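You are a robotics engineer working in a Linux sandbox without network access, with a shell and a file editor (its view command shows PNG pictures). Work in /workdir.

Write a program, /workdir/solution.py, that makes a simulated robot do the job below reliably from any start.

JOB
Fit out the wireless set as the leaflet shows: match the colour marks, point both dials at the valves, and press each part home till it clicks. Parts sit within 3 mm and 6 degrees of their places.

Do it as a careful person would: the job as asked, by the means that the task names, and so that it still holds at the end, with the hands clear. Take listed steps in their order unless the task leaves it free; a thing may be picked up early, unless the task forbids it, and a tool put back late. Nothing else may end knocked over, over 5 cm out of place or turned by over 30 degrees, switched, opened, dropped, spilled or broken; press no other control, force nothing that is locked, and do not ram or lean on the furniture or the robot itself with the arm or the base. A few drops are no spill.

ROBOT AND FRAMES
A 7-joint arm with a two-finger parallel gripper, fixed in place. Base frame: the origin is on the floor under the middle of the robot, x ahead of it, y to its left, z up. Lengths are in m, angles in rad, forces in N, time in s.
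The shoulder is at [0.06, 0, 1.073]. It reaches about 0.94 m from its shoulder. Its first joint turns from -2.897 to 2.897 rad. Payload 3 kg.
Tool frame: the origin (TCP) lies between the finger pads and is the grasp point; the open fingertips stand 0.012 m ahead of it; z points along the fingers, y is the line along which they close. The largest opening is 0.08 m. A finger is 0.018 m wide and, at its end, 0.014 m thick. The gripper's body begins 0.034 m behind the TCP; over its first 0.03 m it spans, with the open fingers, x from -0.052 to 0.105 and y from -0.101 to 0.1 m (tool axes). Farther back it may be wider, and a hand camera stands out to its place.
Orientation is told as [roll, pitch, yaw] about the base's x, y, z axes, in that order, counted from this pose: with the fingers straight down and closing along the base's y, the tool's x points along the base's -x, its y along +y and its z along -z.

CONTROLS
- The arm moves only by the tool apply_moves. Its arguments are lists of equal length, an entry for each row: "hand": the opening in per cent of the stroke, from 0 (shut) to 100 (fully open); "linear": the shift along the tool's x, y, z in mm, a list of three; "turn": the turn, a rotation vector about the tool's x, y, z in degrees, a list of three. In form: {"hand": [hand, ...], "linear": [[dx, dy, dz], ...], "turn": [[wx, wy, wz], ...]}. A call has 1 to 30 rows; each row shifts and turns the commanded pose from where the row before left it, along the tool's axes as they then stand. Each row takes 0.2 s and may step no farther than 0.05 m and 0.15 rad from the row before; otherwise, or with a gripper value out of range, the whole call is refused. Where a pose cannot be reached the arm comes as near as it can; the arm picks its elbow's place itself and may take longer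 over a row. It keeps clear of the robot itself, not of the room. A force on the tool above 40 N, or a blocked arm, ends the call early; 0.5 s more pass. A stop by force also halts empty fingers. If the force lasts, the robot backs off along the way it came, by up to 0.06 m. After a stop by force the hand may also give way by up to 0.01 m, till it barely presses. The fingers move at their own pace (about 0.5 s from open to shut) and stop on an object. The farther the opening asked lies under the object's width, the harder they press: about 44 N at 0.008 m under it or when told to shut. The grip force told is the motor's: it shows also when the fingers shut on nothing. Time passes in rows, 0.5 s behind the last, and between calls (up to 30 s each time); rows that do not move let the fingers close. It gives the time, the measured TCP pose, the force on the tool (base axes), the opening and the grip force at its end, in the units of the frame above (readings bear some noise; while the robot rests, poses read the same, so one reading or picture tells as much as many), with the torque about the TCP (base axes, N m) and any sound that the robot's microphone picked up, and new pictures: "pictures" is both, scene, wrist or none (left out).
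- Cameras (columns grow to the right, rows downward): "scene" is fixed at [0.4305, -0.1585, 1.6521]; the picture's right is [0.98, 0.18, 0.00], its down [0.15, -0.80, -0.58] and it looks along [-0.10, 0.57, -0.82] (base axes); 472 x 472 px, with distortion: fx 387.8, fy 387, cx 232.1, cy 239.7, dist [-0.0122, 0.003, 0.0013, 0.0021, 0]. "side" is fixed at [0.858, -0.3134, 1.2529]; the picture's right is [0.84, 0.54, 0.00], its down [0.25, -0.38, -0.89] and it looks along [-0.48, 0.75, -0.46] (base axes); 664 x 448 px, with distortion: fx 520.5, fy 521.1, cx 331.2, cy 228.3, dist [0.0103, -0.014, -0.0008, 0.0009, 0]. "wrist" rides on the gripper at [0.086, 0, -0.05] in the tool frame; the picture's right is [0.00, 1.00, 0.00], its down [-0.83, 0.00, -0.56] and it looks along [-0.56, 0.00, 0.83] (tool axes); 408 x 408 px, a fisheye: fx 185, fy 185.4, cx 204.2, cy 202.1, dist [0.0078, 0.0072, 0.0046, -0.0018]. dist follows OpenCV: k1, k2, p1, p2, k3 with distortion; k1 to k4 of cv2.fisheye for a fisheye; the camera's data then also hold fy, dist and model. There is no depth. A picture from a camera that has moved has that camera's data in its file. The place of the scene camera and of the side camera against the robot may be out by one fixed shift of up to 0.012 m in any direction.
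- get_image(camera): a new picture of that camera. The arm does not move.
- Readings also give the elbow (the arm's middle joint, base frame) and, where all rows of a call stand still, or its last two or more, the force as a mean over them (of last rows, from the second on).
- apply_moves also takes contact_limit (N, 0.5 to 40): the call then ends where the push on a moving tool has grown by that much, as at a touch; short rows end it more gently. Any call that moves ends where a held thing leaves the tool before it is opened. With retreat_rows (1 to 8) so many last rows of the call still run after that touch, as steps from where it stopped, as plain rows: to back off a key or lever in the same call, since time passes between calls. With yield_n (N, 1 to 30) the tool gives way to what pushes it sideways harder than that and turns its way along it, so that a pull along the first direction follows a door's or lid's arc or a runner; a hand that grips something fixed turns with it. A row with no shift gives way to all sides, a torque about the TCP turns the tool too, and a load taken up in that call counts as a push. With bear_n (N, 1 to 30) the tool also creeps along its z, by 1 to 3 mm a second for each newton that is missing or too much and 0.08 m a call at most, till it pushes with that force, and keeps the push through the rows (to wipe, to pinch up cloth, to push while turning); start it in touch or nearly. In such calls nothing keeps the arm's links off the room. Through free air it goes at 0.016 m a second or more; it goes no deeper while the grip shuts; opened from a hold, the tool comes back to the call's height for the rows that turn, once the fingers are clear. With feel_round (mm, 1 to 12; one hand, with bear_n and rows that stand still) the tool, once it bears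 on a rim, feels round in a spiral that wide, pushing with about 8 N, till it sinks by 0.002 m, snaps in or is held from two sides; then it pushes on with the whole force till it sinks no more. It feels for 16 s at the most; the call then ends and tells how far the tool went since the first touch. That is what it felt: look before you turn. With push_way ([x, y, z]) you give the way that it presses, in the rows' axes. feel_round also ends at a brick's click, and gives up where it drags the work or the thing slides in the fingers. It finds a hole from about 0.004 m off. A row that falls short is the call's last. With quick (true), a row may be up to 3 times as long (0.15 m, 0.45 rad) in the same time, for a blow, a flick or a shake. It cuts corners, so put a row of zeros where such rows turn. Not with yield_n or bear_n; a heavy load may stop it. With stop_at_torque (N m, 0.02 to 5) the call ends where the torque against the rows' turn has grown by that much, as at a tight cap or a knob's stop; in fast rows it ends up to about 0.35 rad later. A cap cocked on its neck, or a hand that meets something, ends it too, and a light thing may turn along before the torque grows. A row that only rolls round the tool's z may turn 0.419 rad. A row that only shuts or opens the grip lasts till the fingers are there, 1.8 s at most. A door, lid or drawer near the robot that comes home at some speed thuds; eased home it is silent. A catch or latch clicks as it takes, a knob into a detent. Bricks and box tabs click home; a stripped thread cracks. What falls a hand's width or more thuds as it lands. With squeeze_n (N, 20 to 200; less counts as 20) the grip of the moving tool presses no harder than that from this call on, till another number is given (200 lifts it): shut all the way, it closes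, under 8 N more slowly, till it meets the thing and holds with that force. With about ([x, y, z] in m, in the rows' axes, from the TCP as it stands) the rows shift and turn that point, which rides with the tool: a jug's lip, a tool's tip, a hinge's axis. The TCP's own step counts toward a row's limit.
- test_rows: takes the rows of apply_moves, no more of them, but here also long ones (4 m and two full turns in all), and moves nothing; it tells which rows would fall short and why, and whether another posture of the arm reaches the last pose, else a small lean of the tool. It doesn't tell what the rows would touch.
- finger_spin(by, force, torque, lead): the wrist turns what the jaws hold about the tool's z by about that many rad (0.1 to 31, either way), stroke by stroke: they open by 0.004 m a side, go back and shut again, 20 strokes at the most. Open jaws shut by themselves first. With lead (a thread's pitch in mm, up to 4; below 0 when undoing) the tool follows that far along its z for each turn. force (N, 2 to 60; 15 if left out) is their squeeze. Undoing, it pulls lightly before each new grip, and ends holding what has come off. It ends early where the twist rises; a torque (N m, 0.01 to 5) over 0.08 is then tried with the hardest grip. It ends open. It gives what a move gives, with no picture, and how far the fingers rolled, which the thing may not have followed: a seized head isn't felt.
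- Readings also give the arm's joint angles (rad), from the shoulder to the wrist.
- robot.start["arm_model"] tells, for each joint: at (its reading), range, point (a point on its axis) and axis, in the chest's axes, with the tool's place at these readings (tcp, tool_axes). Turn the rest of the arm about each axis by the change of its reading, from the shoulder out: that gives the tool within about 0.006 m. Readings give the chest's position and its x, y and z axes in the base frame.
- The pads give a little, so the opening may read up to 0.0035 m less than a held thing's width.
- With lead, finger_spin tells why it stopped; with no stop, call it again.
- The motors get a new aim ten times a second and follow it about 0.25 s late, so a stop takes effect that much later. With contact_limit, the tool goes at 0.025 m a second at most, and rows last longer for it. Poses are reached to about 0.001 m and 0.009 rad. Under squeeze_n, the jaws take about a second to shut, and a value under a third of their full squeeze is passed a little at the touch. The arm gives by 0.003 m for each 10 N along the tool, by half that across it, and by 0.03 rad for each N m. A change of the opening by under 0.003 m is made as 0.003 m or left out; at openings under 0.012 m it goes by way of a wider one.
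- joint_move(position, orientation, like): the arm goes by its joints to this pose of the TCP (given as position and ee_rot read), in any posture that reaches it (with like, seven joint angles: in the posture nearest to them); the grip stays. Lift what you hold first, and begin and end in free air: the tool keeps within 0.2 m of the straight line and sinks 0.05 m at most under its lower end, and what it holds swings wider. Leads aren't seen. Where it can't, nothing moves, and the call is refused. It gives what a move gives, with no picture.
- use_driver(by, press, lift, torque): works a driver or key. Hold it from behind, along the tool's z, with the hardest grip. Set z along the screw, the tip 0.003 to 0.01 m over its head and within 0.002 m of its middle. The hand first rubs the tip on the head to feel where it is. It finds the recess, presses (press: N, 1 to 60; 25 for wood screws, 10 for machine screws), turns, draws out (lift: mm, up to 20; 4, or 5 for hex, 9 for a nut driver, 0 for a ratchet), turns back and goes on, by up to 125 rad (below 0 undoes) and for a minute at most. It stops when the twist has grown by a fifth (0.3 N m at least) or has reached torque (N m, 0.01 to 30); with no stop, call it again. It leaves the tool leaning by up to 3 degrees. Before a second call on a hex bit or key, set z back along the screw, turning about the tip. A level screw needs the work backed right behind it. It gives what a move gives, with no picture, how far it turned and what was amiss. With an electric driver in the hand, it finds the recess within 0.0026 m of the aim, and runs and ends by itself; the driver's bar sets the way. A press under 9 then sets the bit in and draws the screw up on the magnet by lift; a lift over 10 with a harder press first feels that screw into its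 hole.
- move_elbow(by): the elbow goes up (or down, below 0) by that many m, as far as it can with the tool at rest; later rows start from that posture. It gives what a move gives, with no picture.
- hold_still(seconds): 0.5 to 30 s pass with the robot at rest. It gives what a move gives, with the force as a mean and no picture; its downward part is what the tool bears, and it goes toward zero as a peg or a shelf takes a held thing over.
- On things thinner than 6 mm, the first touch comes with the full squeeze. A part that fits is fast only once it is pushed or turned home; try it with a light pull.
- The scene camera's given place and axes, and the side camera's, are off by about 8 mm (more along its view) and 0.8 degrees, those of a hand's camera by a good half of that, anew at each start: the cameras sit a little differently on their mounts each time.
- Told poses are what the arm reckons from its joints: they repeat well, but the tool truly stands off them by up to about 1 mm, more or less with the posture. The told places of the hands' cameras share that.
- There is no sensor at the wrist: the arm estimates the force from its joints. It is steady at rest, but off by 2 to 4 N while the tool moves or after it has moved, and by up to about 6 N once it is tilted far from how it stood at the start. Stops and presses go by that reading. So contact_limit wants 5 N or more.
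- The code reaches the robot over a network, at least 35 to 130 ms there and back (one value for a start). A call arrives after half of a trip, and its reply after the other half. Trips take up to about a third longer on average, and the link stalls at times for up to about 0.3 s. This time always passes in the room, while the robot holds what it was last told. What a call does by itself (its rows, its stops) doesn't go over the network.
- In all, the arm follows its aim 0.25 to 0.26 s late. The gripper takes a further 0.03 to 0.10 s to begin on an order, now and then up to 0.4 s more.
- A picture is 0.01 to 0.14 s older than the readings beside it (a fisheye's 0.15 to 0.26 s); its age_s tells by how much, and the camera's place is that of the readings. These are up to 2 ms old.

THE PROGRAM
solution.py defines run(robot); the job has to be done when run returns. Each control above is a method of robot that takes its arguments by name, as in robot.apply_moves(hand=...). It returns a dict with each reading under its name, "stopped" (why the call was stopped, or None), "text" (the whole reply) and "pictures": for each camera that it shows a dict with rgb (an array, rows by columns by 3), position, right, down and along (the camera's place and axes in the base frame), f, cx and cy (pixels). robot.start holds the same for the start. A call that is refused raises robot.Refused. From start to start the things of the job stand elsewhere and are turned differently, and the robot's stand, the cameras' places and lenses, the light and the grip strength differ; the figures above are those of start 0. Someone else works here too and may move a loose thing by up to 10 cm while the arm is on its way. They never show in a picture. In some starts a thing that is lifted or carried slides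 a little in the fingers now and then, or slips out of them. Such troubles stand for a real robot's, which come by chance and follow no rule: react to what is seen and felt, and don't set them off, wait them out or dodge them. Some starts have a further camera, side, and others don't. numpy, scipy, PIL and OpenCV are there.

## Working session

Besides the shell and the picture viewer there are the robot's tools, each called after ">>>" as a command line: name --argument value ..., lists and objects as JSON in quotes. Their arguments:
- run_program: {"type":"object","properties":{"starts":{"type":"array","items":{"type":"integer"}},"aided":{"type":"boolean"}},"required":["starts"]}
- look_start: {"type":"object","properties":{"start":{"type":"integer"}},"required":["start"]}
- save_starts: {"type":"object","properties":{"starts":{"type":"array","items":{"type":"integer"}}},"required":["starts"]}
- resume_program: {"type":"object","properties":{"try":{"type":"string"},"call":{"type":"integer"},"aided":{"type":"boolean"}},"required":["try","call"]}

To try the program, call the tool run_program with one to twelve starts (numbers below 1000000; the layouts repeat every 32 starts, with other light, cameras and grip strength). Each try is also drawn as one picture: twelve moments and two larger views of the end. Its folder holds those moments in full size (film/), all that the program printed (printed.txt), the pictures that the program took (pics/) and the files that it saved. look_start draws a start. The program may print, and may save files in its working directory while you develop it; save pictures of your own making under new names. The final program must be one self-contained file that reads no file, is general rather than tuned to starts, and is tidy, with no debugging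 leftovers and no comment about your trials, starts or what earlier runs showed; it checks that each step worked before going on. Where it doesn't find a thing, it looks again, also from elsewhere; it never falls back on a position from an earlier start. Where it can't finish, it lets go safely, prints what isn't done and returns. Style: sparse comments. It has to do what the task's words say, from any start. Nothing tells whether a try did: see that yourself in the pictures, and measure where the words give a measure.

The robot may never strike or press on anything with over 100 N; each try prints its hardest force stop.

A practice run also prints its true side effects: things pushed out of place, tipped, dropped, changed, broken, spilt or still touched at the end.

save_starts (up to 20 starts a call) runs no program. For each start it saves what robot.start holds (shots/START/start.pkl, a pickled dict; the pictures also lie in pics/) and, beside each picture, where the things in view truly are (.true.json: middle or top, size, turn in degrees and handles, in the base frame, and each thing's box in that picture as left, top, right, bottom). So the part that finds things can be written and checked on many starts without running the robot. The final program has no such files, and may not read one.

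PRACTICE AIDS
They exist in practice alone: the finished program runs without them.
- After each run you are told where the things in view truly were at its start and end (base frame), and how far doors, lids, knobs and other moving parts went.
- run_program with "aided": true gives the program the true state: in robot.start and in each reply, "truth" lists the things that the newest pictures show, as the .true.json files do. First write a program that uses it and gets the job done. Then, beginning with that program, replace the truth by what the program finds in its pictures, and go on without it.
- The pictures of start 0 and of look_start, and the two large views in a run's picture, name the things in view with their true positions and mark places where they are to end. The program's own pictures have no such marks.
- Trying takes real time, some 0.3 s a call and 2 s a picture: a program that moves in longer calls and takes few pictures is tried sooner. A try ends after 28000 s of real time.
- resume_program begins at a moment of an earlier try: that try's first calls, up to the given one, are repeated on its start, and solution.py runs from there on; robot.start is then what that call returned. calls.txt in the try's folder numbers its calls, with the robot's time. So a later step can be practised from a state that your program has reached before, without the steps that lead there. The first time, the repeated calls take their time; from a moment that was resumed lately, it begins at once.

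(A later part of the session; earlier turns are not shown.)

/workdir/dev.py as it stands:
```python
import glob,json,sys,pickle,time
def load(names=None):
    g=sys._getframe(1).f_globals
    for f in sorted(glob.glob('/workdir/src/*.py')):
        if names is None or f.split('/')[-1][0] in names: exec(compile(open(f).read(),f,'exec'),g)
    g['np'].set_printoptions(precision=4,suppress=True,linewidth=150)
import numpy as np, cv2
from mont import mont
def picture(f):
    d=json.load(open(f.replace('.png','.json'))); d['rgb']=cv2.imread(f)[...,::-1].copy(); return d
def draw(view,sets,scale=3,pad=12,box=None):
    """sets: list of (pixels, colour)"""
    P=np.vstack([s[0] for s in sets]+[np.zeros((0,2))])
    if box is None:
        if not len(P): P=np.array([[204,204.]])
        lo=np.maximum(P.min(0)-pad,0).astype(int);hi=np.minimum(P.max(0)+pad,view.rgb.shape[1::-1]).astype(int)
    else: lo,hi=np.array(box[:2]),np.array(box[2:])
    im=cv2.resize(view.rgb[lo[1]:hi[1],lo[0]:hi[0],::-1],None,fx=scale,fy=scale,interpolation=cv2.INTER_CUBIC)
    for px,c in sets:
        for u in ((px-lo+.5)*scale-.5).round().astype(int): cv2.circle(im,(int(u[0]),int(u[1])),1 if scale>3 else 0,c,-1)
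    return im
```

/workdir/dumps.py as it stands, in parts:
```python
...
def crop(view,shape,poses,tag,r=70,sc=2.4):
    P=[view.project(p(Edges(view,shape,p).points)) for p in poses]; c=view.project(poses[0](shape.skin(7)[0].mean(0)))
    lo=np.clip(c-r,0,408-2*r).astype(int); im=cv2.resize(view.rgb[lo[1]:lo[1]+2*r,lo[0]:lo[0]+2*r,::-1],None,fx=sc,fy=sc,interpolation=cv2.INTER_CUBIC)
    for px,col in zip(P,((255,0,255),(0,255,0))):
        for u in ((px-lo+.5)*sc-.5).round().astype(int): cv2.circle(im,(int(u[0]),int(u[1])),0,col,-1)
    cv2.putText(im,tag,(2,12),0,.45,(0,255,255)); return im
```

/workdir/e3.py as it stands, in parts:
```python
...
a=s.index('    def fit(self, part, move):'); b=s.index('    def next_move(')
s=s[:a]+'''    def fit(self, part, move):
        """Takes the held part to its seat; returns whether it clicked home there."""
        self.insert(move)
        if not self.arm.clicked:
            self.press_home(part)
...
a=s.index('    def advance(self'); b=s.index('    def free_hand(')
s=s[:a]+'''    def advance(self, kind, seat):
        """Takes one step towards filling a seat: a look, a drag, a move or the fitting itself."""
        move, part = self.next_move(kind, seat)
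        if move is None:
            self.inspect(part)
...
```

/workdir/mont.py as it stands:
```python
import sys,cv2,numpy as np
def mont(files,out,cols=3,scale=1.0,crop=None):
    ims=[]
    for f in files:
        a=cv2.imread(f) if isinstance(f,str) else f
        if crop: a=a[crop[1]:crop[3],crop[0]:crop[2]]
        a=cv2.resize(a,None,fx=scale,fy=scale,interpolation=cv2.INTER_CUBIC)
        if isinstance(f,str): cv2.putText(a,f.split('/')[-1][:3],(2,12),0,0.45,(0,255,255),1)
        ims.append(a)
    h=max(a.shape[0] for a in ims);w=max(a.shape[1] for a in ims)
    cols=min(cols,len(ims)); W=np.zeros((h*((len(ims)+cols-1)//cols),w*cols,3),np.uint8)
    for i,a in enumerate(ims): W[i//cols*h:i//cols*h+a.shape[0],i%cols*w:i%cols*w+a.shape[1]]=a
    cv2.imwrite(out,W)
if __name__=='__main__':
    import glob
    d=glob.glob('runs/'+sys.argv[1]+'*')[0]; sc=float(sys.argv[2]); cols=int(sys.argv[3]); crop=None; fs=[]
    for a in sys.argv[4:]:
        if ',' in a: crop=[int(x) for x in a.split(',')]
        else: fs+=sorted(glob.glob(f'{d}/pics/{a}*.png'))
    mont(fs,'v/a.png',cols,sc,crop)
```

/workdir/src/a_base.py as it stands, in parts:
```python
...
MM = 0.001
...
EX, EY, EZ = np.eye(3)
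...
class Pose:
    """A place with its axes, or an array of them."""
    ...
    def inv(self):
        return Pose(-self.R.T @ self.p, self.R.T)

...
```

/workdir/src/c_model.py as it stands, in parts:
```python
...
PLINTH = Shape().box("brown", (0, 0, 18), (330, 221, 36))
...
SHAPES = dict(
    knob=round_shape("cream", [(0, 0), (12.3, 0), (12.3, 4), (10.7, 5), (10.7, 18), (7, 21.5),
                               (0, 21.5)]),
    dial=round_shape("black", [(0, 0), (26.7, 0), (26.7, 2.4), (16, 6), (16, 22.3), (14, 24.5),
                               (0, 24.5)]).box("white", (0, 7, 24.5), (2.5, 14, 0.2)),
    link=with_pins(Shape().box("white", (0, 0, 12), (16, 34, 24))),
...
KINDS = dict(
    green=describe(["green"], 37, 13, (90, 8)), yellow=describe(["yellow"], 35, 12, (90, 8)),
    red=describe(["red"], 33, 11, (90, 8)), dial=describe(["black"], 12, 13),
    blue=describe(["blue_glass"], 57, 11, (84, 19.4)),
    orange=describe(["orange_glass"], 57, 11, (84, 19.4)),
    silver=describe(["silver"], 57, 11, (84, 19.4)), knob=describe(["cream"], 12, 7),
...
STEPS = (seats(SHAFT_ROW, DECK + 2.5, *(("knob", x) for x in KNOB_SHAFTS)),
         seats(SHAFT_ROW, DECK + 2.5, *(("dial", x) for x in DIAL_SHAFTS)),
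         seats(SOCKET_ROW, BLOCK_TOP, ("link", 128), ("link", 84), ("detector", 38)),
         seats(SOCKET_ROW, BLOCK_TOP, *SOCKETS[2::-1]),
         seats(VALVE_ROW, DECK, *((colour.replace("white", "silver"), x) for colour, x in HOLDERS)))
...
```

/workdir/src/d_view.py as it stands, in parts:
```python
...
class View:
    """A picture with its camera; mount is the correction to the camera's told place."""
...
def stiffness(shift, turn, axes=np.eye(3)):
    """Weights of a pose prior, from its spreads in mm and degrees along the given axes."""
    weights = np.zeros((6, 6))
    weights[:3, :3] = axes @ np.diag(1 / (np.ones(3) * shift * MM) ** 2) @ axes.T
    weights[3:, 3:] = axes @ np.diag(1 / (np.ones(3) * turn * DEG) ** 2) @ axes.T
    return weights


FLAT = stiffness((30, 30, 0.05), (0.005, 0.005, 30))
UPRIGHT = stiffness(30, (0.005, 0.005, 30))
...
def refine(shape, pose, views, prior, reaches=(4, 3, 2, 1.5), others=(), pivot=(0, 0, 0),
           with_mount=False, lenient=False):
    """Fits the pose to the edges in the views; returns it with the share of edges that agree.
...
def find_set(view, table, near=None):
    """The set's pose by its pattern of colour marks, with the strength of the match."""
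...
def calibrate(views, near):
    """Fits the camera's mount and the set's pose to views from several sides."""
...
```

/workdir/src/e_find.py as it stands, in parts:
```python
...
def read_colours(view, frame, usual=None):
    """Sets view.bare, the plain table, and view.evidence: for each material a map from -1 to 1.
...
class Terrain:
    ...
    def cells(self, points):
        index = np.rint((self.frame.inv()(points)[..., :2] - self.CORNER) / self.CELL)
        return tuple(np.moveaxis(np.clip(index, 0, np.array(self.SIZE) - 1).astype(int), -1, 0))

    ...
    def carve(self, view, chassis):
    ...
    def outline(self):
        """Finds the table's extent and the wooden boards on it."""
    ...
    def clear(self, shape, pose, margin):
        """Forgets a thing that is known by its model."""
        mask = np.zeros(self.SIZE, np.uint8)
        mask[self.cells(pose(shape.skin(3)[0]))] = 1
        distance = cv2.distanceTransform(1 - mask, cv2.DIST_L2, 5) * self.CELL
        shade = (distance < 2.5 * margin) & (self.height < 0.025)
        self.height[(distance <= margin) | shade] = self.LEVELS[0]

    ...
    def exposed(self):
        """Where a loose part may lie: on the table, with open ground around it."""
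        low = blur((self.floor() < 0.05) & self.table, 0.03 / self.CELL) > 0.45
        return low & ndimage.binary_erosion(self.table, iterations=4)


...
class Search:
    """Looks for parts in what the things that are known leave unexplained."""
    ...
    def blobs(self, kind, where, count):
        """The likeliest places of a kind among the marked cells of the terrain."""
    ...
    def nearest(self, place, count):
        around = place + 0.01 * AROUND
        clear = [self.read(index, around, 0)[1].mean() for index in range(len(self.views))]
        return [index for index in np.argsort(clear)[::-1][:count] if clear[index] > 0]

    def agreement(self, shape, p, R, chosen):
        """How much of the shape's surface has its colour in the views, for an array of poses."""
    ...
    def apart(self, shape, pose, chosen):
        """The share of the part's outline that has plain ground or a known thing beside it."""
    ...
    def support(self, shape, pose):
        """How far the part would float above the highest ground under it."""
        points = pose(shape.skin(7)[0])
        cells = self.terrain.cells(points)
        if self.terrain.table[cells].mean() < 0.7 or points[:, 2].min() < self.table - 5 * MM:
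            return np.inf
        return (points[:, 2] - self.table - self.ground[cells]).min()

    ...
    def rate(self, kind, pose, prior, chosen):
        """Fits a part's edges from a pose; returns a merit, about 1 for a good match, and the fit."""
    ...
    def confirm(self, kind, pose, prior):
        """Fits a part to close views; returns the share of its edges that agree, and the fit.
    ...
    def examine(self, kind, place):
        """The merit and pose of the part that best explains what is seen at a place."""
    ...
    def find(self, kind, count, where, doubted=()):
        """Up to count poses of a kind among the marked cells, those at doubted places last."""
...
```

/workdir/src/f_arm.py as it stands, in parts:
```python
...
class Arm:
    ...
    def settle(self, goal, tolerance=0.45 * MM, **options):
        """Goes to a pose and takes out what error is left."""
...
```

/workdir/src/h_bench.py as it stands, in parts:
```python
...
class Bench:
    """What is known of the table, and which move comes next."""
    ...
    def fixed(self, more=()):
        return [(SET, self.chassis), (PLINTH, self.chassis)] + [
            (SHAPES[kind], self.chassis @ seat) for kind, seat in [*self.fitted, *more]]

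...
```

View /workdir/runs/038_start104/film.png

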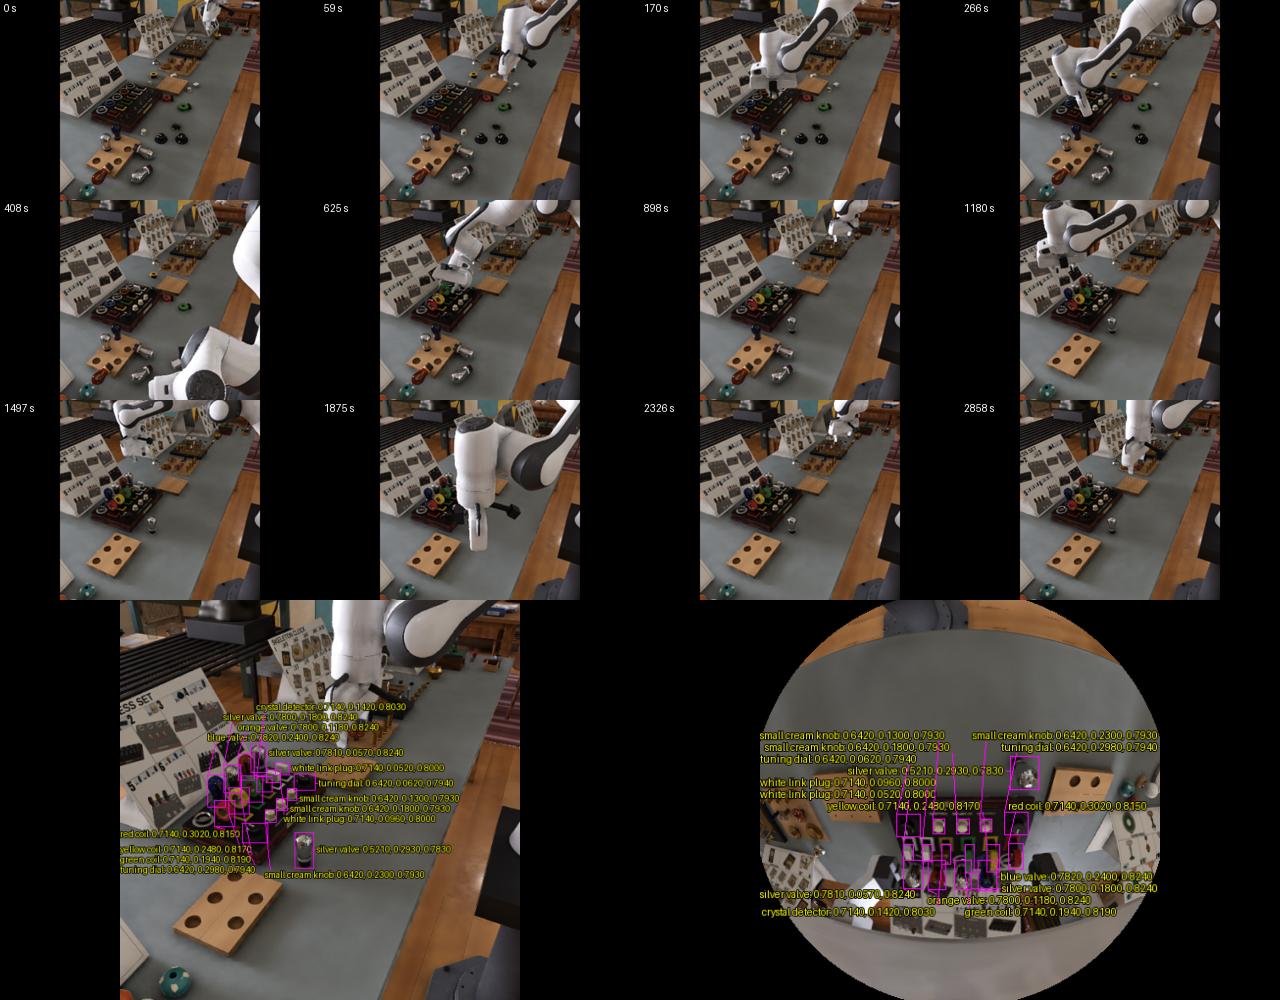

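```bash
cd /workdir && ls runs/038_start104 && ls runs/038_start104/pics | wc -l && sed -n 1,5p runs/038_start104/calls.txt | cut -c1-300 && grep -n "get_image" runs/038_start104/calls.txt | wc -l; cat devtail.py
```

```text
calls.txt
film
film.png
pics
printed.txt
solution.py
780
1 8.0 s joint_move
2 9.6 s apply_moves
3 9.6 s get_image
4 11.9 s joint_move
5 12.7 s apply_moves
387


import sys, time, pickle, traceback
np.set_printoptions(precision=1, suppress=True, linewidth=170)
DEV = dict(robot=None, n=0, calls=0, t0=time.time(), truth=[], clock=0)
NAMES={'silver valve':'silver','blue valve':'blue','orange valve':'orange','red coil':'red','yellow coil':'yellow','green coil':'green','crystal detector':'detector','white link plug':'link','tuning dial':'dial','small cream knob':'knob'}
MIDS=dict(link=6,detector=9,red=21,yellow=23,green=25,knob=10,dial=12,silver=43.5,blue=43.5,orange=43.5)
def note(*a): print('%4d %4.0f'%(DEV['calls'],time.time()-DEV['t0']),*[round(float(x),2) if isinstance(x,(float,np.floating)) else x for x in a],file=DEV['log'])
def dev_begin(robot):
    DEV['robot']=robot; DEV['log']=open('log.txt','w',buffering=1); DEV['t0']=time.time()
    for name in ('apply_moves','joint_move','get_image'):
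        def wrap(f,name=name):
            def g(**k):
                DEV['calls']+=1; r=f(**k)
                if name=='get_image': DEV['truth']=r.get('truth',[])
                return r
            return g
        setattr(robot,name,wrap(getattr(robot,name)))
def dev_reading(arm):
    if (time.time()-DEV['t0']>DEV.get('limit',12000) or DEV['calls']>DEV.get('most',1400)) and not DEV.get('over'): DEV['over']=1; raise Abort()
    if DEV.get('joints'): note('   q',arm.joints,arm.pose.p*100)
    r=arm.reading; h=[l[:120] for l in r['text'].split('\n') if l.startswith('heard')]
    if r['stopped'] or h: note('  >>',str(r['stopped'])[:150],h,arm.force,'w',arm.width*1000)
def dev_true(kind,pose):
    c=pose(EZ*MIDS[kind]*MM); ts=[t for t in DEV['truth'] if NAMES.get(t['name'])==kind]
    if not ts: return ''
    t=min(ts,key=lambda t:np.linalg.norm(c-t['centre']))
    return 'ERR %s tilt %.0f/%s'%((c-t['centre'])/MM,angle(pose.R[:,2],EZ)/DEG,t['tilt'])
def dev_crop(view,shape,poses,tag):
    P=[view.project(p(Edges(view,shape,p).points)) for p in poses]; c=view.project(poses[0](shape.skin(7)[0].mean(0)))
    lo=np.clip(c-70,0,408-140).astype(int); im=cv2.resize(view.rgb[lo[1]:lo[1]+140,lo[0]:lo[0]+140,::-1],None,fx=2.4,fy=2.4,interpolation=cv2.INTER_CUBIC)
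    for px,col in zip(P,((255,0,255),(0,255,0))):
        for u in ((px-lo+.5)*2.4-.5).round().astype(int): cv2.circle(im,(int(u[0]),int(u[1])),0,col,-1)
    cv2.putText(im,'%d %s'%(DEV['calls'],tag),(2,12),0,.45,(0,255,255)); cv2.imwrite('m%04d_%s.png'%(DEV['calls'],tag.split()[0]),im)
def dev_pack(v): return (v.data,v.tool.p.copy(),v.tool.R.copy(),v.opening,v.mount.p.copy(),v.mount.R.copy())
def dev_dump(tag,job,views,**k):
    b=job.bench; T=b.terrain
    pickle.dump(dict(views=[dev_pack(v) for v in views],chassis=(b.chassis.p.copy(),b.chassis.R.copy()),frame=(T.frame.p.copy(),T.frame.R.copy()),terrain=(T.height.astype('f2'),T.boards,T.table),colour=job.colour,
        loose=[(p.kind,p.pose.p.copy(),p.pose.R.copy(),p.merit) for p in b.loose],fitted=[(k_,s.p.copy()) for k_,s in b.fitted],truth=DEV['truth'],**k),open('d%04d_%s.pkl'%(DEV['calls'],tag),'wb'))
def dev_survey(job,views):
    S=job.bench.chassis; note('survey',len(views),' '.join('%s(%.0f,%.0f)%.0f'%(p.kind[:3],*(S.inv()(p.middle)/MM)[:2],p.merit*100) for p in job.bench.loose)); dev_dump('survey',job,views)
def dev_seen(tag,job,part,merits,pose,views):
    merit=merits[1]
    if pose is None: note(tag,part.kind,'NONE')
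    else:
        q=matched(part.kind,pose,part.pose); note(tag,part.kind,*merits,'moved',(q(KINDS[part.kind].middle)-part.middle)/MM,np.linalg.norm(rotvec(q.R@part.pose.R.T))/DEG,dev_true(part.kind,pose))
    if views: dev_crop(views[-1],part.shape,[pose or part.pose],'%s %s %.2f'%(tag,part.kind,merit)); dev_dump(tag,job,views,part=(part.kind,part.pose.p.copy(),part.pose.R.copy()))
def dev_held(tag,job):
    if not DEV.get('extra',0): return
    v=job.arm.look(); p=job.held; e=job.arm.pose@p.pose; f,sh=fit_held(p.kind,e,v); R=v.tool.R
    note(tag,sh,'d',(f.p-e.p)@R/MM,rotvec(f.R@e.R.T)@R/DEG,'model',dev_true(p.kind,e)); dev_dump(tag,job,[v],part=(p.kind,e.p.copy(),e.R.copy()))
def dev_align(job,view,pose,share,near,seen,move):
    p=job.held; e=job.arm.pose@p.pose; S=job.bench.chassis; R=view.tool.R
    note('align',p.kind,share,'d',(pose.p-e.p)@R/MM,rotvec(pose.R@e.R.T)@R/DEG,'set',seen,((near@S.inv()@move.goal).p-move.goal.p)/MM,'model',dev_true(p.kind,e),'fit',dev_true(p.kind,pose))
    dev_crop(view,p.shape,[pose],'align %s %.2f'%(p.kind,share)); dev_dump('align',job,[view],part=(p.kind,e.p.copy(),e.R.copy()),goal=(move.goal.p.copy(),move.goal.R.copy()))
def dev_desc(S,t):
    R=S.R.T@t.R; return '(az%.0f ln%.0f cam%+.0f)'%(np.arctan2(-R[1,2],-R[0,2])/DEG,np.arccos(min(-R[2,2],1))/DEG,np.arcsin(R[2,0])/DEG)
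def dev_plan(job,kind,seat,m,part):
    S=job.bench.chassis
    if np.isinf(m.cost): dev_dump('noplan',job,[]); return note('PLAN none',kind,seat.p[0]*1000)
    what='fit' if m.seated else 'drag' if not m.width else 'stage' if part.kind==kind else 'park'
    note('PLAN',what,part.kind,(S.inv()(part.middle)/MM).round(),'->',(S.inv()(m.goal(KINDS[part.kind].middle))/MM).round()[:2],'c%.1f'%m.cost,dev_desc(S,m.start),dev_desc(S,m.end))
class Abort(BaseException): pass
def dev_trouble(job,t):
    note('TROUBLE',t)
    if not isinstance(t,Trouble): traceback.print_exc(file=DEV['log'])
    if job.troubles>=DEV.get('troubles',7): raise Abort()
def dev_stop(job):
    if 'steps' in DEV:
        global STEPS
        STEPS=tuple(STEPS[i] for i in DEV['steps'])
def dev_review(job):
    if not job.bench or job.held: return
    b=job.bench; V=[job.read(v) for v in job.tour(b.chassis,((0,-120,250,0,0),(0,-220,190,0,-25)))]; dev_dump('review',job,V); out=[]
    for k,s in b.fitted:
        S=Search(V,b.terrain,[t for t in b.fixed() if np.linalg.norm(t[1].p-(b.chassis@s).p)>1e-3]); P=b.chassis@s
        p,sh=refine(SHAPES[k],P,V,stiffness(1,1),(4,3,2),S.neighbours(P),KINDS[k].middle,lenient=True); out.append('%s %.2f %s'%(k[:3],sh,(p.p-P.p)/MM)+(' ptr %.0f'%(rotvec(S.pointer(P,[0,1]).R@P.R.T)[2]/DEG) if k=='dial' else ''))
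    note('review',*out); note('DONE',len(b.fitted),'troubles',job.troubles)
_run=run
def run(robot):
    try: _run(robot)
    except Abort: note('ABORT'); print('ABORT')
    except Exception: traceback.print_exc(file=DEV['log']); print('CRASH')
def dev_restore(robot,start,f):
    dev_begin(robot); first=pickle.load(open('/workdir/shots/%d/start.pkl'%start,'rb'))
    for k in ('arm_model','chest position','chest axes'): robot.start[k]=first[k]
    job=Job(robot); d=pickle.load(open('/workdir/runs/'+f,'rb')); b=job.bench=Bench(job.kinematics,Pose(*d['chassis'])); T=b.terrain=Terrain(Pose(*d['frame']))
    T.height,T.boards,T.table=d['terrain'][0].astype(float),d['terrain'][1],d['terrain'][2]; job.colour=d['colour']; job.arm.mount=Pose(*d['views'][0][4:6])
    b.loose=[Part(k,Pose(p,R),m) for k,p,R,m in d['loose']]
    b.fitted=[pl for pl in sum(STEPS,[]) if any(k==pl[0] and np.allclose(p,pl[1].p) for k,p in d['fitted'])]
    job.arm.opening=min(0.08,job.arm.width); return job
```

```bash
cd /workdir && ls runs/038_start104/pics | head -12; cat runs/038_start104/pics/$(ls runs/038_start104/pics | grep json | sed -n 5p); echo; cat dumps.py; awk '$4=="get_image"{n++; printf "%d:%s@%s ", n,$1,$2}' runs/038_start104/calls.txt | cut -c1-5000
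```

```text
000_scene.json
000_scene.png
000_side.json
000_side.png
000_wrist.json
000_wrist.png
004_wrist.json
004_wrist.png
007_wrist.json
007_wrist.png
011_wrist.json
011_wrist.png
{"position": [0.6218, 0.1202, 0.9715], "right": [-0.9848, 0.1738, -0.0021], "down": [0.1679, 0.9548, 0.2453], "along": [0.0447, 0.2412, -0.9694], "f": 185.0, "cx": 204.2, "cy": 202.1, "fy": 185.4, "dist": [0.0078, 0.0072, 0.0046, -0.0018], "model": "fisheye", "age_s": 0.219}
from dev import *
load('abcdefghi')
np.set_printoptions(precision=1,suppress=True,linewidth=170)
NAMES={'silver valve':'silver','blue valve':'blue','orange valve':'orange','red coil':'red','yellow coil':'yellow','green coil':'green','crystal detector':'detector','white link plug':'link','tuning dial':'dial','small cream knob':'knob'}
MIDS=dict(link=6,detector=9,red=21,yellow=23,green=25,knob=10,dial=12,silver=43.5,blue=43.5,orange=43.5)
class D: pass
def undump(f):
    d=pickle.load(open(f,'rb')); o=D(); o.f=f; o.name=f.split('/')[-2][:3]+'/'+f.split('/')[-2].split('start')[1]+':'+f.split('/')[-1][1:5]; o.raw=d
    o.views=[View(a,Pose(mp,mR),Pose(p,R),w) for a,p,R,w,mp,mR in d['views']]
    o.chassis=Pose(*d['chassis']); o.terrain=T=Terrain(Pose(*d['frame'])); T.height,T.boards,T.table=d['terrain'][0].astype(float),d['terrain'][1],d['terrain'][2]
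    o.colour=d['colour']; o.truth=d['truth']; o.loose=[Part(k,Pose(p,R),m) for k,p,R,m in d['loose']]; o.fitted=[(k,Pose(p)) for k,p in d['fitted']]
    if 'part' in d: o.kind,o.pose=d['part'][0],Pose(*d['part'][1:])
    if 'goal' in d: o.goal=Pose(*d['goal'])
    return o
def bench(o,start=None):
    B=Bench(Kinematics(pickle.load(open(f'shots/{start}/start.pkl','rb'))) if start is not None else None,o.chassis); B.terrain,B.loose,B.fitted=o.terrain,o.loose,o.fitted; return B
def err(o,kind,pose):
    c=pose(EZ*MIDS[kind]*MM); ts=[t for t in o.truth if NAMES.get(t['name'])==kind]
    if not ts: return np.full(3,np.nan)
    t=min(ts,key=lambda t:np.linalg.norm(c-t['centre'])); return (c-t['centre'])/MM
def crop(view,shape,poses,tag,r=70,sc=2.4):
    P=[view.project(p(Edges(view,shape,p).points)) for p in poses]; c=view.project(poses[0](shape.skin(7)[0].mean(0)))
    lo=np.clip(c-r,0,408-2*r).astype(int); im=cv2.resize(view.rgb[lo[1]:lo[1]+2*r,lo[0]:lo[0]+2*r,::-1],None,fx=sc,fy=sc,interpolation=cv2.INTER_CUBIC)
    for px,col in zip(P,((255,0,255),(0,255,0))):
        for u in ((px-lo+.5)*sc-.5).round().astype(int): cv2.circle(im,(int(u[0]),int(u[1])),0,col,-1)
    cv2.putText(im,tag,(2,12),0,.45,(0,255,255)); return im
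1:3@9.6 2:6@12.7 3:9@17.1 4:12@24.4 5:15@31.2 6:18@34.9 7:21@43.8 8:24@47.3 9:27@49.3 10:30@52.1 11:33@55.0 12:36@57.6 13:39@60.3 14:42@63.1 15:45@65.5 16:48@68.1 17:51@100.8 18:54@104.9 19:57@108.5 20:60@110.5 21:63@114.1 22:66@117.4 23:69@120.6 24:75@159.5 25:85@171.9 26:99@187.8 27:107@197.4 28:122@215.1 29:130@224.2 30:144@242.6 31:154@253.6 32:170@271.3 33:178@281.1 34:193@299.1 35:198@304.4 36:201@307.2 37:205@314.7 38:213@328.7 39:226@344.8 40:234@357.3 41:248@375.9 42:265@398.2 43:270@403.1 44:273@406.0 45:278@411.9 46:286@424.4 47:300@444.0 48:303@446.5 49:308@457.5 50:323@479.2 51:326@481.8 52:330@488.1 53:338@500.2 54:353@521.3 55:356@524.0 56:360@533.0 57:376@554.4 58:379@557.0 59:383@562.8 60:391@577.4 61:405@593.9 62:408@596.5 63:413@608.5 64:421@623.8 65:436@646.5 66:439@649.3 67:444@664.7 68:453@676.2 69:481@716.0 70:484@719.4 71:487@721.6 72:490@724.2 73:493@727.2 74:496@729.8 75:499@732.4 76:502@735.0 77:505@737.5 78:508@740.1 79:511@772.8 80:514@777.0 81:517@780.6 82:520@782.6 83:523@786.2 84:526@789.5 85:529@792.9 86:534@828.9 87:537@831.7 88:542@842.2 89:545@845.6 90:548@847.8 91:551@850.5 92:554@853.3 93:557@855.9 94:560@858.5 95:563@861.1 96:566@863.5 97:569@866.1 98:572@900.1 99:575@902.9 100:578@906.6 101:581@910.1 102:584@913.6 103:587@917.0 104:590@920.2 105:594@954.9 106:602@967.6 107:618@991.8 108:621@994.3 109:627@1008.8 110:642@1034.2 111:650@1047.6 112:665@1090.3 113:675@1106.9 114:688@1125.0 115:691@1128.1 116:696@1135.9 117:704@1148.7 118:722@1189.6 119:727@1198.8 120:735@1215.4 121:738@1218.8 122:741@1220.9 123:744@1223.6 124:747@1226.4 125:750@1229.0 126:753@1231.6 127:756@1234.2 128:759@1236.8 129:762@1239.5 130:765@1262.8 131:768@1265.8 132:771@1269.4 133:774@1273.0 134:777@1275.0 135:780@1278.3 136:783@1281.7 137:788@1313.8 138:791@1316.8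 139:796@1332.7 140:799@1336.1 141:802@1338.1 142:805@1340.8 143:808@1343.6 144:811@1346.2 145:814@1348.8 146:817@1351.6 147:820@1354.0 148:823@1356.5 149:826@1376.6 150:829@1379.2 151:832@1382.8 152:835@1384.9 153:838@1388.4 154:841@1391.7 155:844@1395.8 156:849@1426.0 157:852@1428.9 158:857@1443.8 159:860@1447.3 160:863@1449.5 161:866@1452.1 162:869@1455.0 163:872@1457.7 164:875@1460.3 165:878@1463.0 166:881@1465.6 167:884@1468.1 168:887@1491.0 169:890@1493.8 170:893@1497.5 171:896@1499.6 172:899@1501.8 173:902@1505.1 174:905@1508.3 175:910@1541.0 176:914@1545.8 177:921@1561.8 178:924@1565.2 179:927@1567.2 180:930@1570.0 181:933@1572.8 182:936@1575.5 183:939@1578.0 184:942@1580.7 185:945@1583.2 186:948@1585.7 187:951@1608.0 188:954@1610.8 189:957@1614.5 190:960@1616.6 191:963@1620.2 192:966@1623.5 193:969@1626.8 194:974@1659.5 195:977@1663.3 196:985@1681.1 197:988@1684.6 198:991@1686.7 199:994@1689.4 200:997@1692.3 201:1000@1694.8 202:1003@1697.4 203:1006@1700.1 204:1009@1702.7 205:1012@1705.3 206:1015@1725.0 207:1018@1729.1 208:1021@1732.8 209:1024@1736.3 210:1027@1738.5 211:1030@1741.8 212:1033@1745.2 213:1038@1775.4 214:1041@1778.2 215:1046@1788.1 216:1049@1791.5 217:1052@1793.5 218:1055@1796.3 219:1058@1799.2 220:1061@1801.7 221:1064@1804.3 222:1067@1807.1 223:1070@1809.5 224:1073@1812.0 225:1076@1831.6 226:1079@1834.4 227:1082@1838.0 228:1085@1840.0 229:1088@1842.0 230:1091@1845.4 231:1094@1848.6 232:1099@1881.9 233:1102@1885.0 234:1107@1899.5 235:1110@1903.0 236:1113@1905.0 237:1116@1907.6 238:1119@1910.5 239:1122@1913.0 240:1125@1915.6 241:1128@1918.4 242:1131@1920.9 243:1134@1923.6 244:1137@1944.7 245:1140@1947.5 246:1143@1951.1 247:1146@1953.4 248:1149@1956.9 249:1152@1960.4 250:1155@1963.7 251:1160@1997.4 252:1163@2000.5 253:1166@2015.1 254:1169@2018.2 255:1174@2033.0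 256:1177@2036.5 257:1180@2040.1 258:1183@2042.7 259:1186@2045.6 260:1189@2048.1 261:1192@2050.7 262:1195@2053.6 263:1198@2056.1 264:1201@2058.8 265:1204@2080.9 266:1207@2085.0 267:1210@2088.7 268:1213@2092.2 269:1216@2094.3 270:1219@2097.6 271:1222@2100.9 272:1227@2135.9 273:1230@2138.9 274:1235@2156.4 275:1238@2159.9 276:1241@2163.4 277:1244@2166.2 278:1247@2169.1 279:1250@2171.6 280:1253@2174.2 281:1256@2176.9 282:1259@2179.3 283:1262@2182.0 284:1265@2204.8 285:1268@2208.9 286:1271@2212.6 287:1274@2216.2 288:1277@2218.3 289:1280@2221.7 290:1283@2225.6 291:1288@2260.4 292:1291@2263.4 293:1296@2280.0 294:1299@2283.4 295:1302@2286.2 296:1305@2288.8 297:1308@2292.5 298:1311@2295.0 299:1314@2297.6 300:1317@2300.3 301:1320@2302.8 302:1323@2305.5 303:1326@2326.9 304:1329@2329.7 305:1332@2333.3 306:1335@2335.5 307:1338@2339.1 308:1341@2342.4 309:1344@2345.6 310:1349@2379.5 311:1352@2384.1 312:1359@2398.4 313:1362@2401.9 314:1365@2403.9 315:1368@2406.5 316:1371@2409.4 317:1374@2411.9 318:1377@2414.5 319:1380@2417.3 320:1383@2419.7 321:1386@2422.4 322:1389@2442.6 323:1392@2445.2 324:1395@2449.1 325:1398@2451.1 326:1401@2453.1 327:1404@2456.6 328:1407@2459.9 329:1412@2489.0 330:1415@2491.8 331:1420@2501.1 332:1423@2504.5 333:1426@2506.5 334:1429@2509.1 335:1432@2512.1 336:1435@2514.6 337:1438@2517.2 338:1441@2520.7 339:1444@2523.1 340:1447@2527.2 341:1450@2550.1 342:14
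```

```bash
cd /workdir && cat dev.py | head -30; cat > rep.py <<'E'
from dumps import *
import json, glob
from PIL import Image
def pics(run):
    fs=sorted(glob.glob(f'runs/{run}/pics/*_wrist.json'),key=lambda f:int(f.split('/')[-1].split('_')[0])); out=[]
    for f in fs:
        d=json.load(open(f)); d['file']=f; out.append(d)
    return out
CAMR=np.array([[0,1,0],[-0.83,0,-0.56],[-0.56,0,0.83]]).T
u,_,v=np.linalg.svd(CAMR); CAM=Pose(Arm.CAMERA,u@v)
def view(d,mount,w=0.08):
    d=dict(d); d['rgb']=np.array(Image.open(d['file'][:-4]+'png').convert('RGB')); V=View(d,mount,None,w); V.tool=V.told@CAM.inv(); return V
def setup(run):
    P=pics(run); d=json.load(open(f'runs/{run}/pics/000_scene.json')); d['rgb']=np.array(Image.open(f'runs/{run}/pics/000_scene.png').convert('RGB')); S=View(d)
    near=find_set(S,.74,find_set(S,.74)[0])[0]; mount=Pose(); ch=calibrate([view(p,mount) for p in P[1:7]],near); return P,mount,ch
def survey(P,mount,ch,idx,fitted,colour):
    B=Bench(None,ch); B.fitted=fitted; V=[view(P[i],mount) for i in idx]; T=B.terrain
    for v in V: read_colours(v,T.frame,colour); T.carve(v,ch)
    T.outline(); T.clear(PLINTH,ch,6*MM); return B,V
E
cat > t75.py <<'E'
from rep import *
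P,mount,ch=setup('038_start104'); print(len(P),ch.p,mount.p)
col=read_colours(view(P[7],mount),ch)
allp=sum(STEPS,[]); fitted=allp[:11]+allp[12:]
for first in (121,139,158):
    B,V=survey(P,mount,ch,range(first-1+0,first+16) if first==121 else range(first,first+17),fitted,col)
    S=Search(V,B.terrain,B.fixed()); where=B.terrain.exposed(); true=np.array([.521,.293,.783+.0135])
    print('exposed',where[B.terrain.cells(true)],'boards',B.terrain.boards[B.terrain.cells(true)])
    bl=S.blobs('silver',where,10); print([np.round(np.linalg.norm((b-true)[:2])*1000) for b in bl])
    b=min(bl,key=lambda b:np.linalg.norm((b-true)[:2])); print(b*1000)
    chosen=S.nearest(b,4)
    for rest in (*KINDS['silver'].rests,None):
        sc,pose=S.settle('silver',b,rest,chosen); prior=stiffness(10, 15) if not rest else FLAT if rest.height else UPRIGHT
        m,p2=S.rate('silver',pose,prior,chosen); print('  %.2f'%sc,pose(EZ*.0435)*1000,pose.R[2,2].round(2),'%.2f'%m,p2(EZ*.0435)*1000,p2.R[2,2].round(2))
    T=Pose([.521,.293,.74]); print(' true',S.agreement(SHAPES['silver'],T.p[None],T.R[None],chosen),S.rate('silver',T,UPRIGHT,chosen)[0])
    f=S.find('silver',1,where); print([(round(m,2),p(EZ*.0435)*1000) for m,p in f])
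    cv2.imwrite('v/a%d.png'%first,np.hstack([crop(V[i],SHAPES['silver'],[T],str(i),50,3) for i in chosen]))
E
python3 t75.py
```

```text
import glob,json,sys,pickle,time
def load(names=None):
    g=sys._getframe(1).f_globals
    for f in sorted(glob.glob('/workdir/src/*.py')):
        if names is None or f.split('/')[-1][0] in names: exec(compile(open(f).read(),f,'exec'),g)
    g['np'].set_printoptions(precision=4,suppress=True,linewidth=150)
import numpy as np, cv2
from mont import mont
def picture(f):
    d=json.load(open(f.replace('.png','.json'))); d['rgb']=cv2.imread(f)[...,::-1].copy(); return d
def draw(view,sets,scale=3,pad=12,box=None):
    """sets: list of (pixels, colour)"""
    P=np.vstack([s[0] for s in sets]+[np.zeros((0,2))])
    if box is None:
        if not len(P): P=np.array([[204,204.]])
        lo=np.maximum(P.min(0)-pad,0).astype(int);hi=np.minimum(P.max(0)+pad,view.rgb.shape[1::-1]).astype(int)
    else: lo,hi=np.array(box[:2]),np.array(box[2:])
    im=cv2.resize(view.rgb[lo[1]:hi[1],lo[0]:hi[0],::-1],None,fx=scale,fy=scale,interpolation=cv2.INTER_CUBIC)
    for px,c in sets:
        for u in ((px-lo+.5)*scale-.5).round().astype(int): cv2.circle(im,(int(u[0]),int(u[1])),1 if scale>3 else 0,c,-1)
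    return im
388 [0.7 0.2 0.7] [-0. -0. -0.]
exposed True boards False
[np.float64(5.0), np.float64(699.0), np.float64(675.0), np.float64(364.0), np.float64(511.0), np.float64(497.0), np.float64(436.0), np.float64(366.0), np.float64(438.0), np.float64(782.0)]
[525.  295.6 805.1]
  0.30 [520.6 295.1 785.9] 1.0 0.44 [520.7 292.6 785.4] 1.0
  -0.37 [514.8 303.8 758.1] 0.1 0.00 [516.5 303.1 758.1] 0.1
  -0.35 [506.2 295.1 758.1] 0.1 0.00 [505.5 298.1 758.1] 0.1
  0.41 [521.7 294.7 784.6] 0.99 0.44 [520.8 292.4 785.3] 1.0
 true [0.2] 0.41825850857404906
[(np.float64(0.44), array([520.7, 292.6, 785.4]))]
exposed True boards False
[np.float64(5.0), np.float64(675.0), np.float64(699.0), np.float64(364.0), np.float64(497.0), np.float64(520.0), np.float64(369.0), np.float64(436.0), np.float64(445.0), np.float64(432.0)]
[525.  295.6 805.1]
  0.16 [518.6 297.5 793.8] 1.0 0.13 [520.7 295.9 794. ] 1.0
  -0.37 [519.3 306.6 758.1] 0.1 0.00 [519.9 309.5 758.1] 0.1
  -0.35 [503.  290.4 758.1] 0.1 0.00 [502.3 289.3 758.1] 0.1
  0.39 [521.2 295.9 784.7] 0.98 0.39 [520.1 295.4 784.6] 0.98
 true [0.2] 0.42400795205499625
[(np.float64(0.48), array([803.9,  93.6, 805.2]))]
exposed True boards False
[np.float64(5.0), np.float64(703.0), np.float64(364.0), np.float64(500.0), np.float64(520.0), np.float64(675.0), np.float64(369.0), np.float64(781.0), np.float64(436.0), np.float64(440.0)]
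[525.  295.6 805.1]
  0.32 [520.3 294.5 786.3] 1.0 0.45 [520.8 292.6 785.8] 1.0
  -0.42 [516.2 301.9 758.1] 0.1 0.00 [515.1 301.4 758.1] 0.1
  -0.38 [507.3 292.8 758.1] 0.1 0.00 [505.  292.3 758.1] 0.1
  0.40 [517.9 297.2 783.7] 0.91 0.37 [520.  293.9 784.4] 0.95
 true [0.2] 0.41187055099233133
[(np.float64(0.45), array([520.8, 292.6, 785.8]))]
```

```bash
cd /workdir && cat >> t75.py <<'E'
T=Pose([.521,.293,.74]); ims=[]
for idx in ((86,87),(137,138),(156,157),(175,176)):
    V=[view(P[i],mount) for i in idx]
    for v in V: read_colours(v,B.terrain.frame,col)
    S=Search(V,B.terrain,B.fixed()); m,p=S.examine('silver',T(EZ*.057)); print(idx,m,None if p is None else p(EZ*.0435)*1000)
    ch_=S.nearest(T(EZ*.057),4)
    if ch_:
      sh=SHAPES['silver']; pose,share=refine(sh,T,V,UPRIGHT,(4,3,2,1.5),(),KINDS['silver'].middle)
      print('  agree',S.agreement(sh,pose.p[None],pose.R[None],ch_),'share',share,'apart',S.apart(sh,pose,ch_),'support',S.support(sh,pose),'confirm',S.confirm('silver',pose,stiffness((2, 2, 0.15), (0.3, 0.3, 3)))[0],pose.p*1000)
    ims.append(np.hstack([crop(v,SHAPES['silver'],[T],str(i),50,3) for i,v in zip(idx,V)]))
cv2.imwrite('v/a.png',np.vstack([np.hstack(ims[:2]),np.hstack(ims[2:]),cv2.imread('v/a121.png')]))
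E
sed -i 's/for first in (121,139,158)/for first in (121,)/' t75.py; python3 t75.py | tail -8
```

```text
[(np.float64(0.44), array([520.7, 292.6, 785.4]))]
(86, 87) 0.4086376255509175 [521.9 292.9 784. ]
  agree [0.3] share 0.32286995515695066 apart 0.9943502824858758 support 0.00081046452804312 confirm 0.5 [521.6 292.9 740.9]
(137, 138) 0.6004240211748555 [520.5 292.8 786. ]
  agree [0.3] share 0.7432950191570882 apart 0.9927536231884058 support 0.0008994490509561803 confirm 0.8846153846153846 [519.3 293.2 741. ]
(156, 157) 0.2874486610990433 [519.1 294.7 787.9]
  agree [0.2] share 0.7151702786377709 apart 0.9955555555555555 support 0.0024569475360467496 confirm 0.8442367601246106 [521.4 292.2 742.6]
(175, 176) 0.0 None
```

View /workdir/v/a.png

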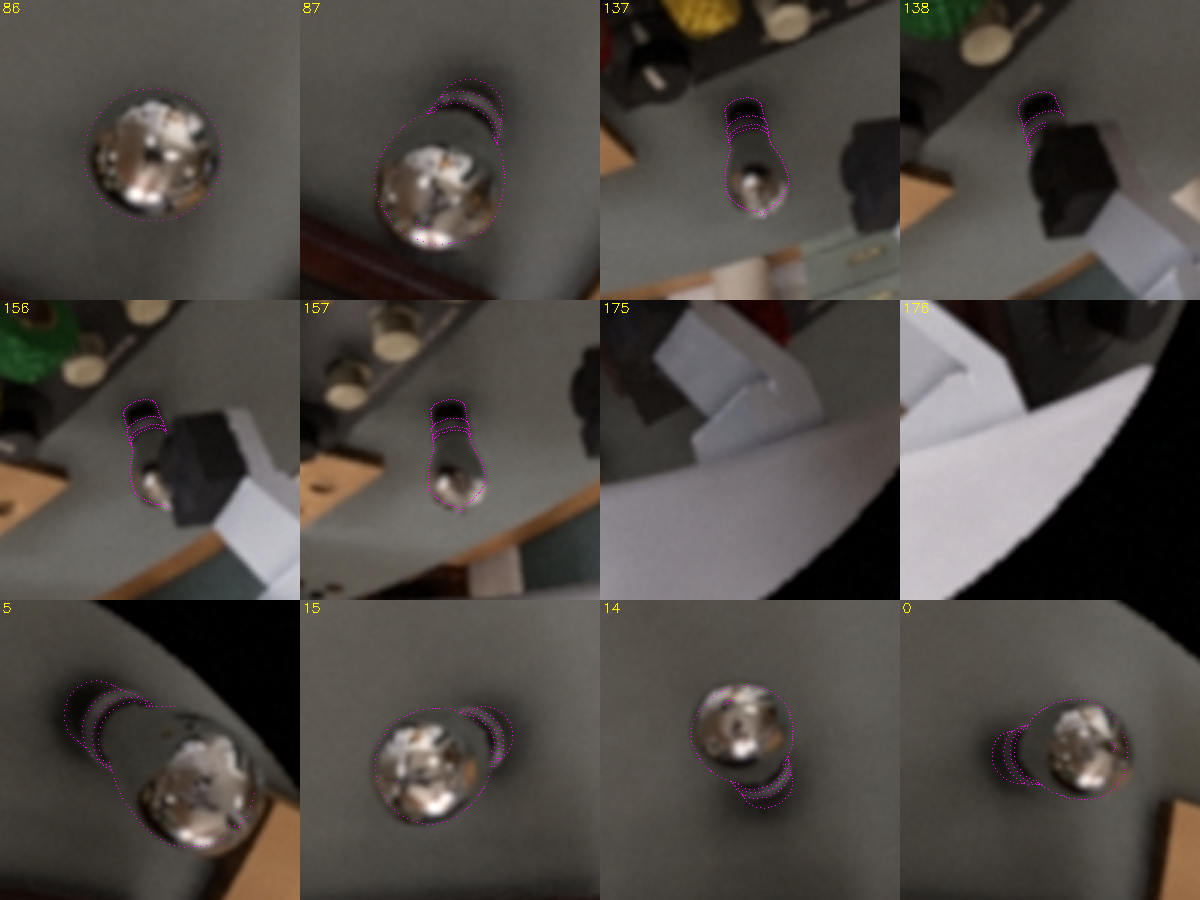

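```bash
cd /workdir && cat > t76.py <<'E'
from rep import *
P,mount,ch=setup('038_start104')
col=read_colours(view(P[7],mount),ch)
allp=sum(STEPS,[]); fitted=allp[:11]+allp[12:]
# split into surveys and inspections by the height of the camera
z=np.array([p['position'][2] for p in P]); first=view(P[7],mount).told
starts=[i for i in range(118,len(P)) if np.linalg.norm(np.array(P[i]['position'])-first.p)<.004 and i+10<len(P)]
print(starts); ims=[]; doubted=[]
for a,b in zip(starts,starts[1:]+[len(P)]):
    n=17 if b-a>=19 else 10
    B,V=survey(P,mount,ch,range(a,a+n),fitted,col); S=Search(V,B.terrain,B.fixed()); f=S.find('silver',1,B.terrain.exposed(),doubted)
    if not f: print(a,'none'); continue
    m,pose=f[0]; mid=pose(KINDS['silver'].middle)
    C=[view(P[i],mount) for i in (b-2,b-1)]
    for v in C: read_colours(v,B.terrain.frame,col)
    S=Search(C,B.terrain,B.fixed()); m2,p2=S.examine('silver',mid)
    sh=S.confirm('silver',p2,stiffness((2, 2, 0.15), (0.3, 0.3, 3)))[0] if p2 else 0
    print(a,b-a,'%.2f'%m,ch.inv()(mid)*1000,'up %.2f'%pose.R[2,2],'close %.2f share %.2f'%(m2,sh),flush=True)
    if m<.55: doubted.append(mid)
    ims.append(crop(C[0],SHAPES['silver'],[pose],str(a),60,2))
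while len(ims)%5: ims.append(ims[0]*0)
cv2.imwrite('v/a.png',np.vstack([np.hstack(ims[i:i+5]) for i in range(0,len(ims),5)]))
E
timeout 570 python3 t76.py
```

```text
[120, 139, 158, 177, 196, 215, 234, 255, 274, 293, 312, 331, 350, 369]
120 19 0.44 [-113.  -188.3   58.8] up 1.00 close 0.59 share 0.89
139 19 0.48 [95.  99.7 74.2] up 0.67 close 0.10 share 0.37
158 19 0.37 [-155.5  128.4   19.4] up 0.10 close 0.22 share 0.27
177 19 0.33 [-535.7 -161.2   56.4] up 0.95 close 0.00 share 0.00
196 19 0.34 [-85.6 130.3  19.4] up 0.10 close 0.18 share 0.51
215 19 0.30 [ 76.9 158.4  19.4] up 0.10 close 0.13 share 0.17
234 21 0.45 [-28.1 113.   71. ] up 1.00 close 0.18 share 0.22
255 19 0.24 [103.6 115.9  56.5] up 1.00 close 0.00 share 0.00
274 19 0.33 [ 75.8 116.5  95.3] up 0.80 close 0.01 share 0.31
293 19 0.26 [-113.2 -188.3   59. ] up 1.00 close 0.10 share 0.57
312 19 0.12 [-536.4 -161.1   56.9] up 1.00 close 0.37 share 0.65
331 19 0.21 [-24.2 102.9  74.2] up 1.00 close 0.00 share 0.00
350 19 0.11 [ 70.1 163.3  19.4] up 0.10 close 0.00 share 0.00
369 19 0.04 [-113.1 -188.    59.1] up 1.00 close 0.00 share 0.00
```

View /workdir/v/a.png

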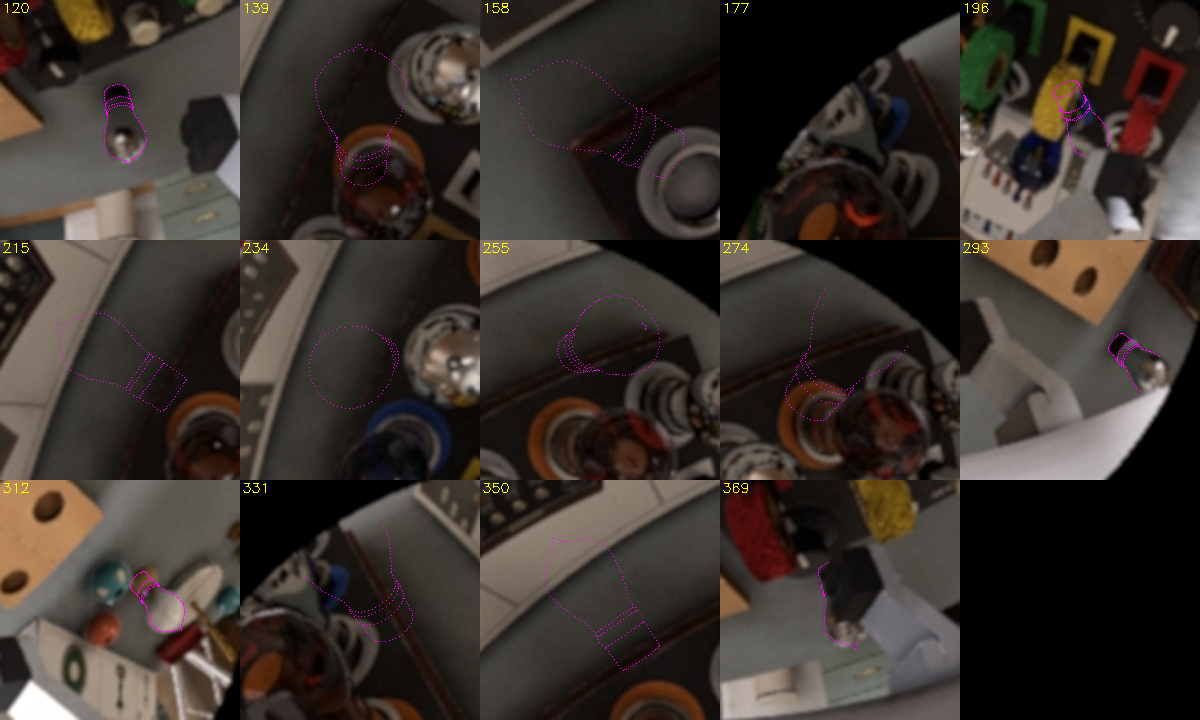

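```bash
cd /workdir && sed -n 440,482p runs/038_start104/calls.txt | tr '\n' ';'; cat > t77.py <<'E'
from rep import *
P=pics('038_start104')
cv2.imwrite('v/a.png',np.hstack([cv2.resize(cv2.imread(P[i]['file'][:-4]+'png'),None,fx=1.5,fy=1.5,interpolation=cv2.INTER_CUBIC) for i in (67,68)]))
for i in (67,68): print(view(P[i],Pose()).tool.R.round(2), P[i]['position'])
E
python3 t77.py
```

```text
440 658.5 s apply_moves;441 660.0 s apply_moves;442 663.1 s joint_move;443 664.6 s apply_moves;444 664.7 s get_image;445 666.2 s apply_moves;446 667.9 s apply_moves;447 668.6 s apply_moves;448 670.1 s apply_moves;449 671.1 s apply_moves;450 672.8 s apply_moves;451 674.6 s joint_move;452 676.1 s apply_moves;453 676.2 s get_image;454 679.4 s apply_moves;455 680.1 s apply_moves;456 681.7 s apply_moves;457 682.5 s apply_moves;458 683.2 s apply_moves;459 684.2 s apply_moves;460 685.0 s apply_moves;461 685.8 s apply_moves;462 686.7 s apply_moves;463 687.7 s apply_moves;464 688.5 s apply_moves;465 689.2 s apply_moves;466 690.0 s apply_moves;467 691.0 s apply_moves;468 692.9 s apply_moves;469 697.7 s joint_move;470 700.1 s apply_moves;471 702.2 s apply_moves;472 703.1 s apply_moves;473 704.3 s apply_moves;474 705.1 s apply_moves;475 706.1 s apply_moves;476 707.0 s apply_moves;477 712.5 s joint_move;478 713.5 s apply_moves;479 715.1 s joint_move;480 715.9 s apply_moves;481 716.0 s get_image;482 718.6 s joint_move;[[-0.5 -0.9  0.1]
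 [-0.9  0.5  0.1]
 [-0.1 -0.1 -1. ]] [0.5785, 0.3887, 0.8834]
[[-1.  -0.  -0.1]
 [-0.   1.   0. ]
 [ 0.1  0.  -1. ]] [0.6989, 0.0556, 0.9498]
```

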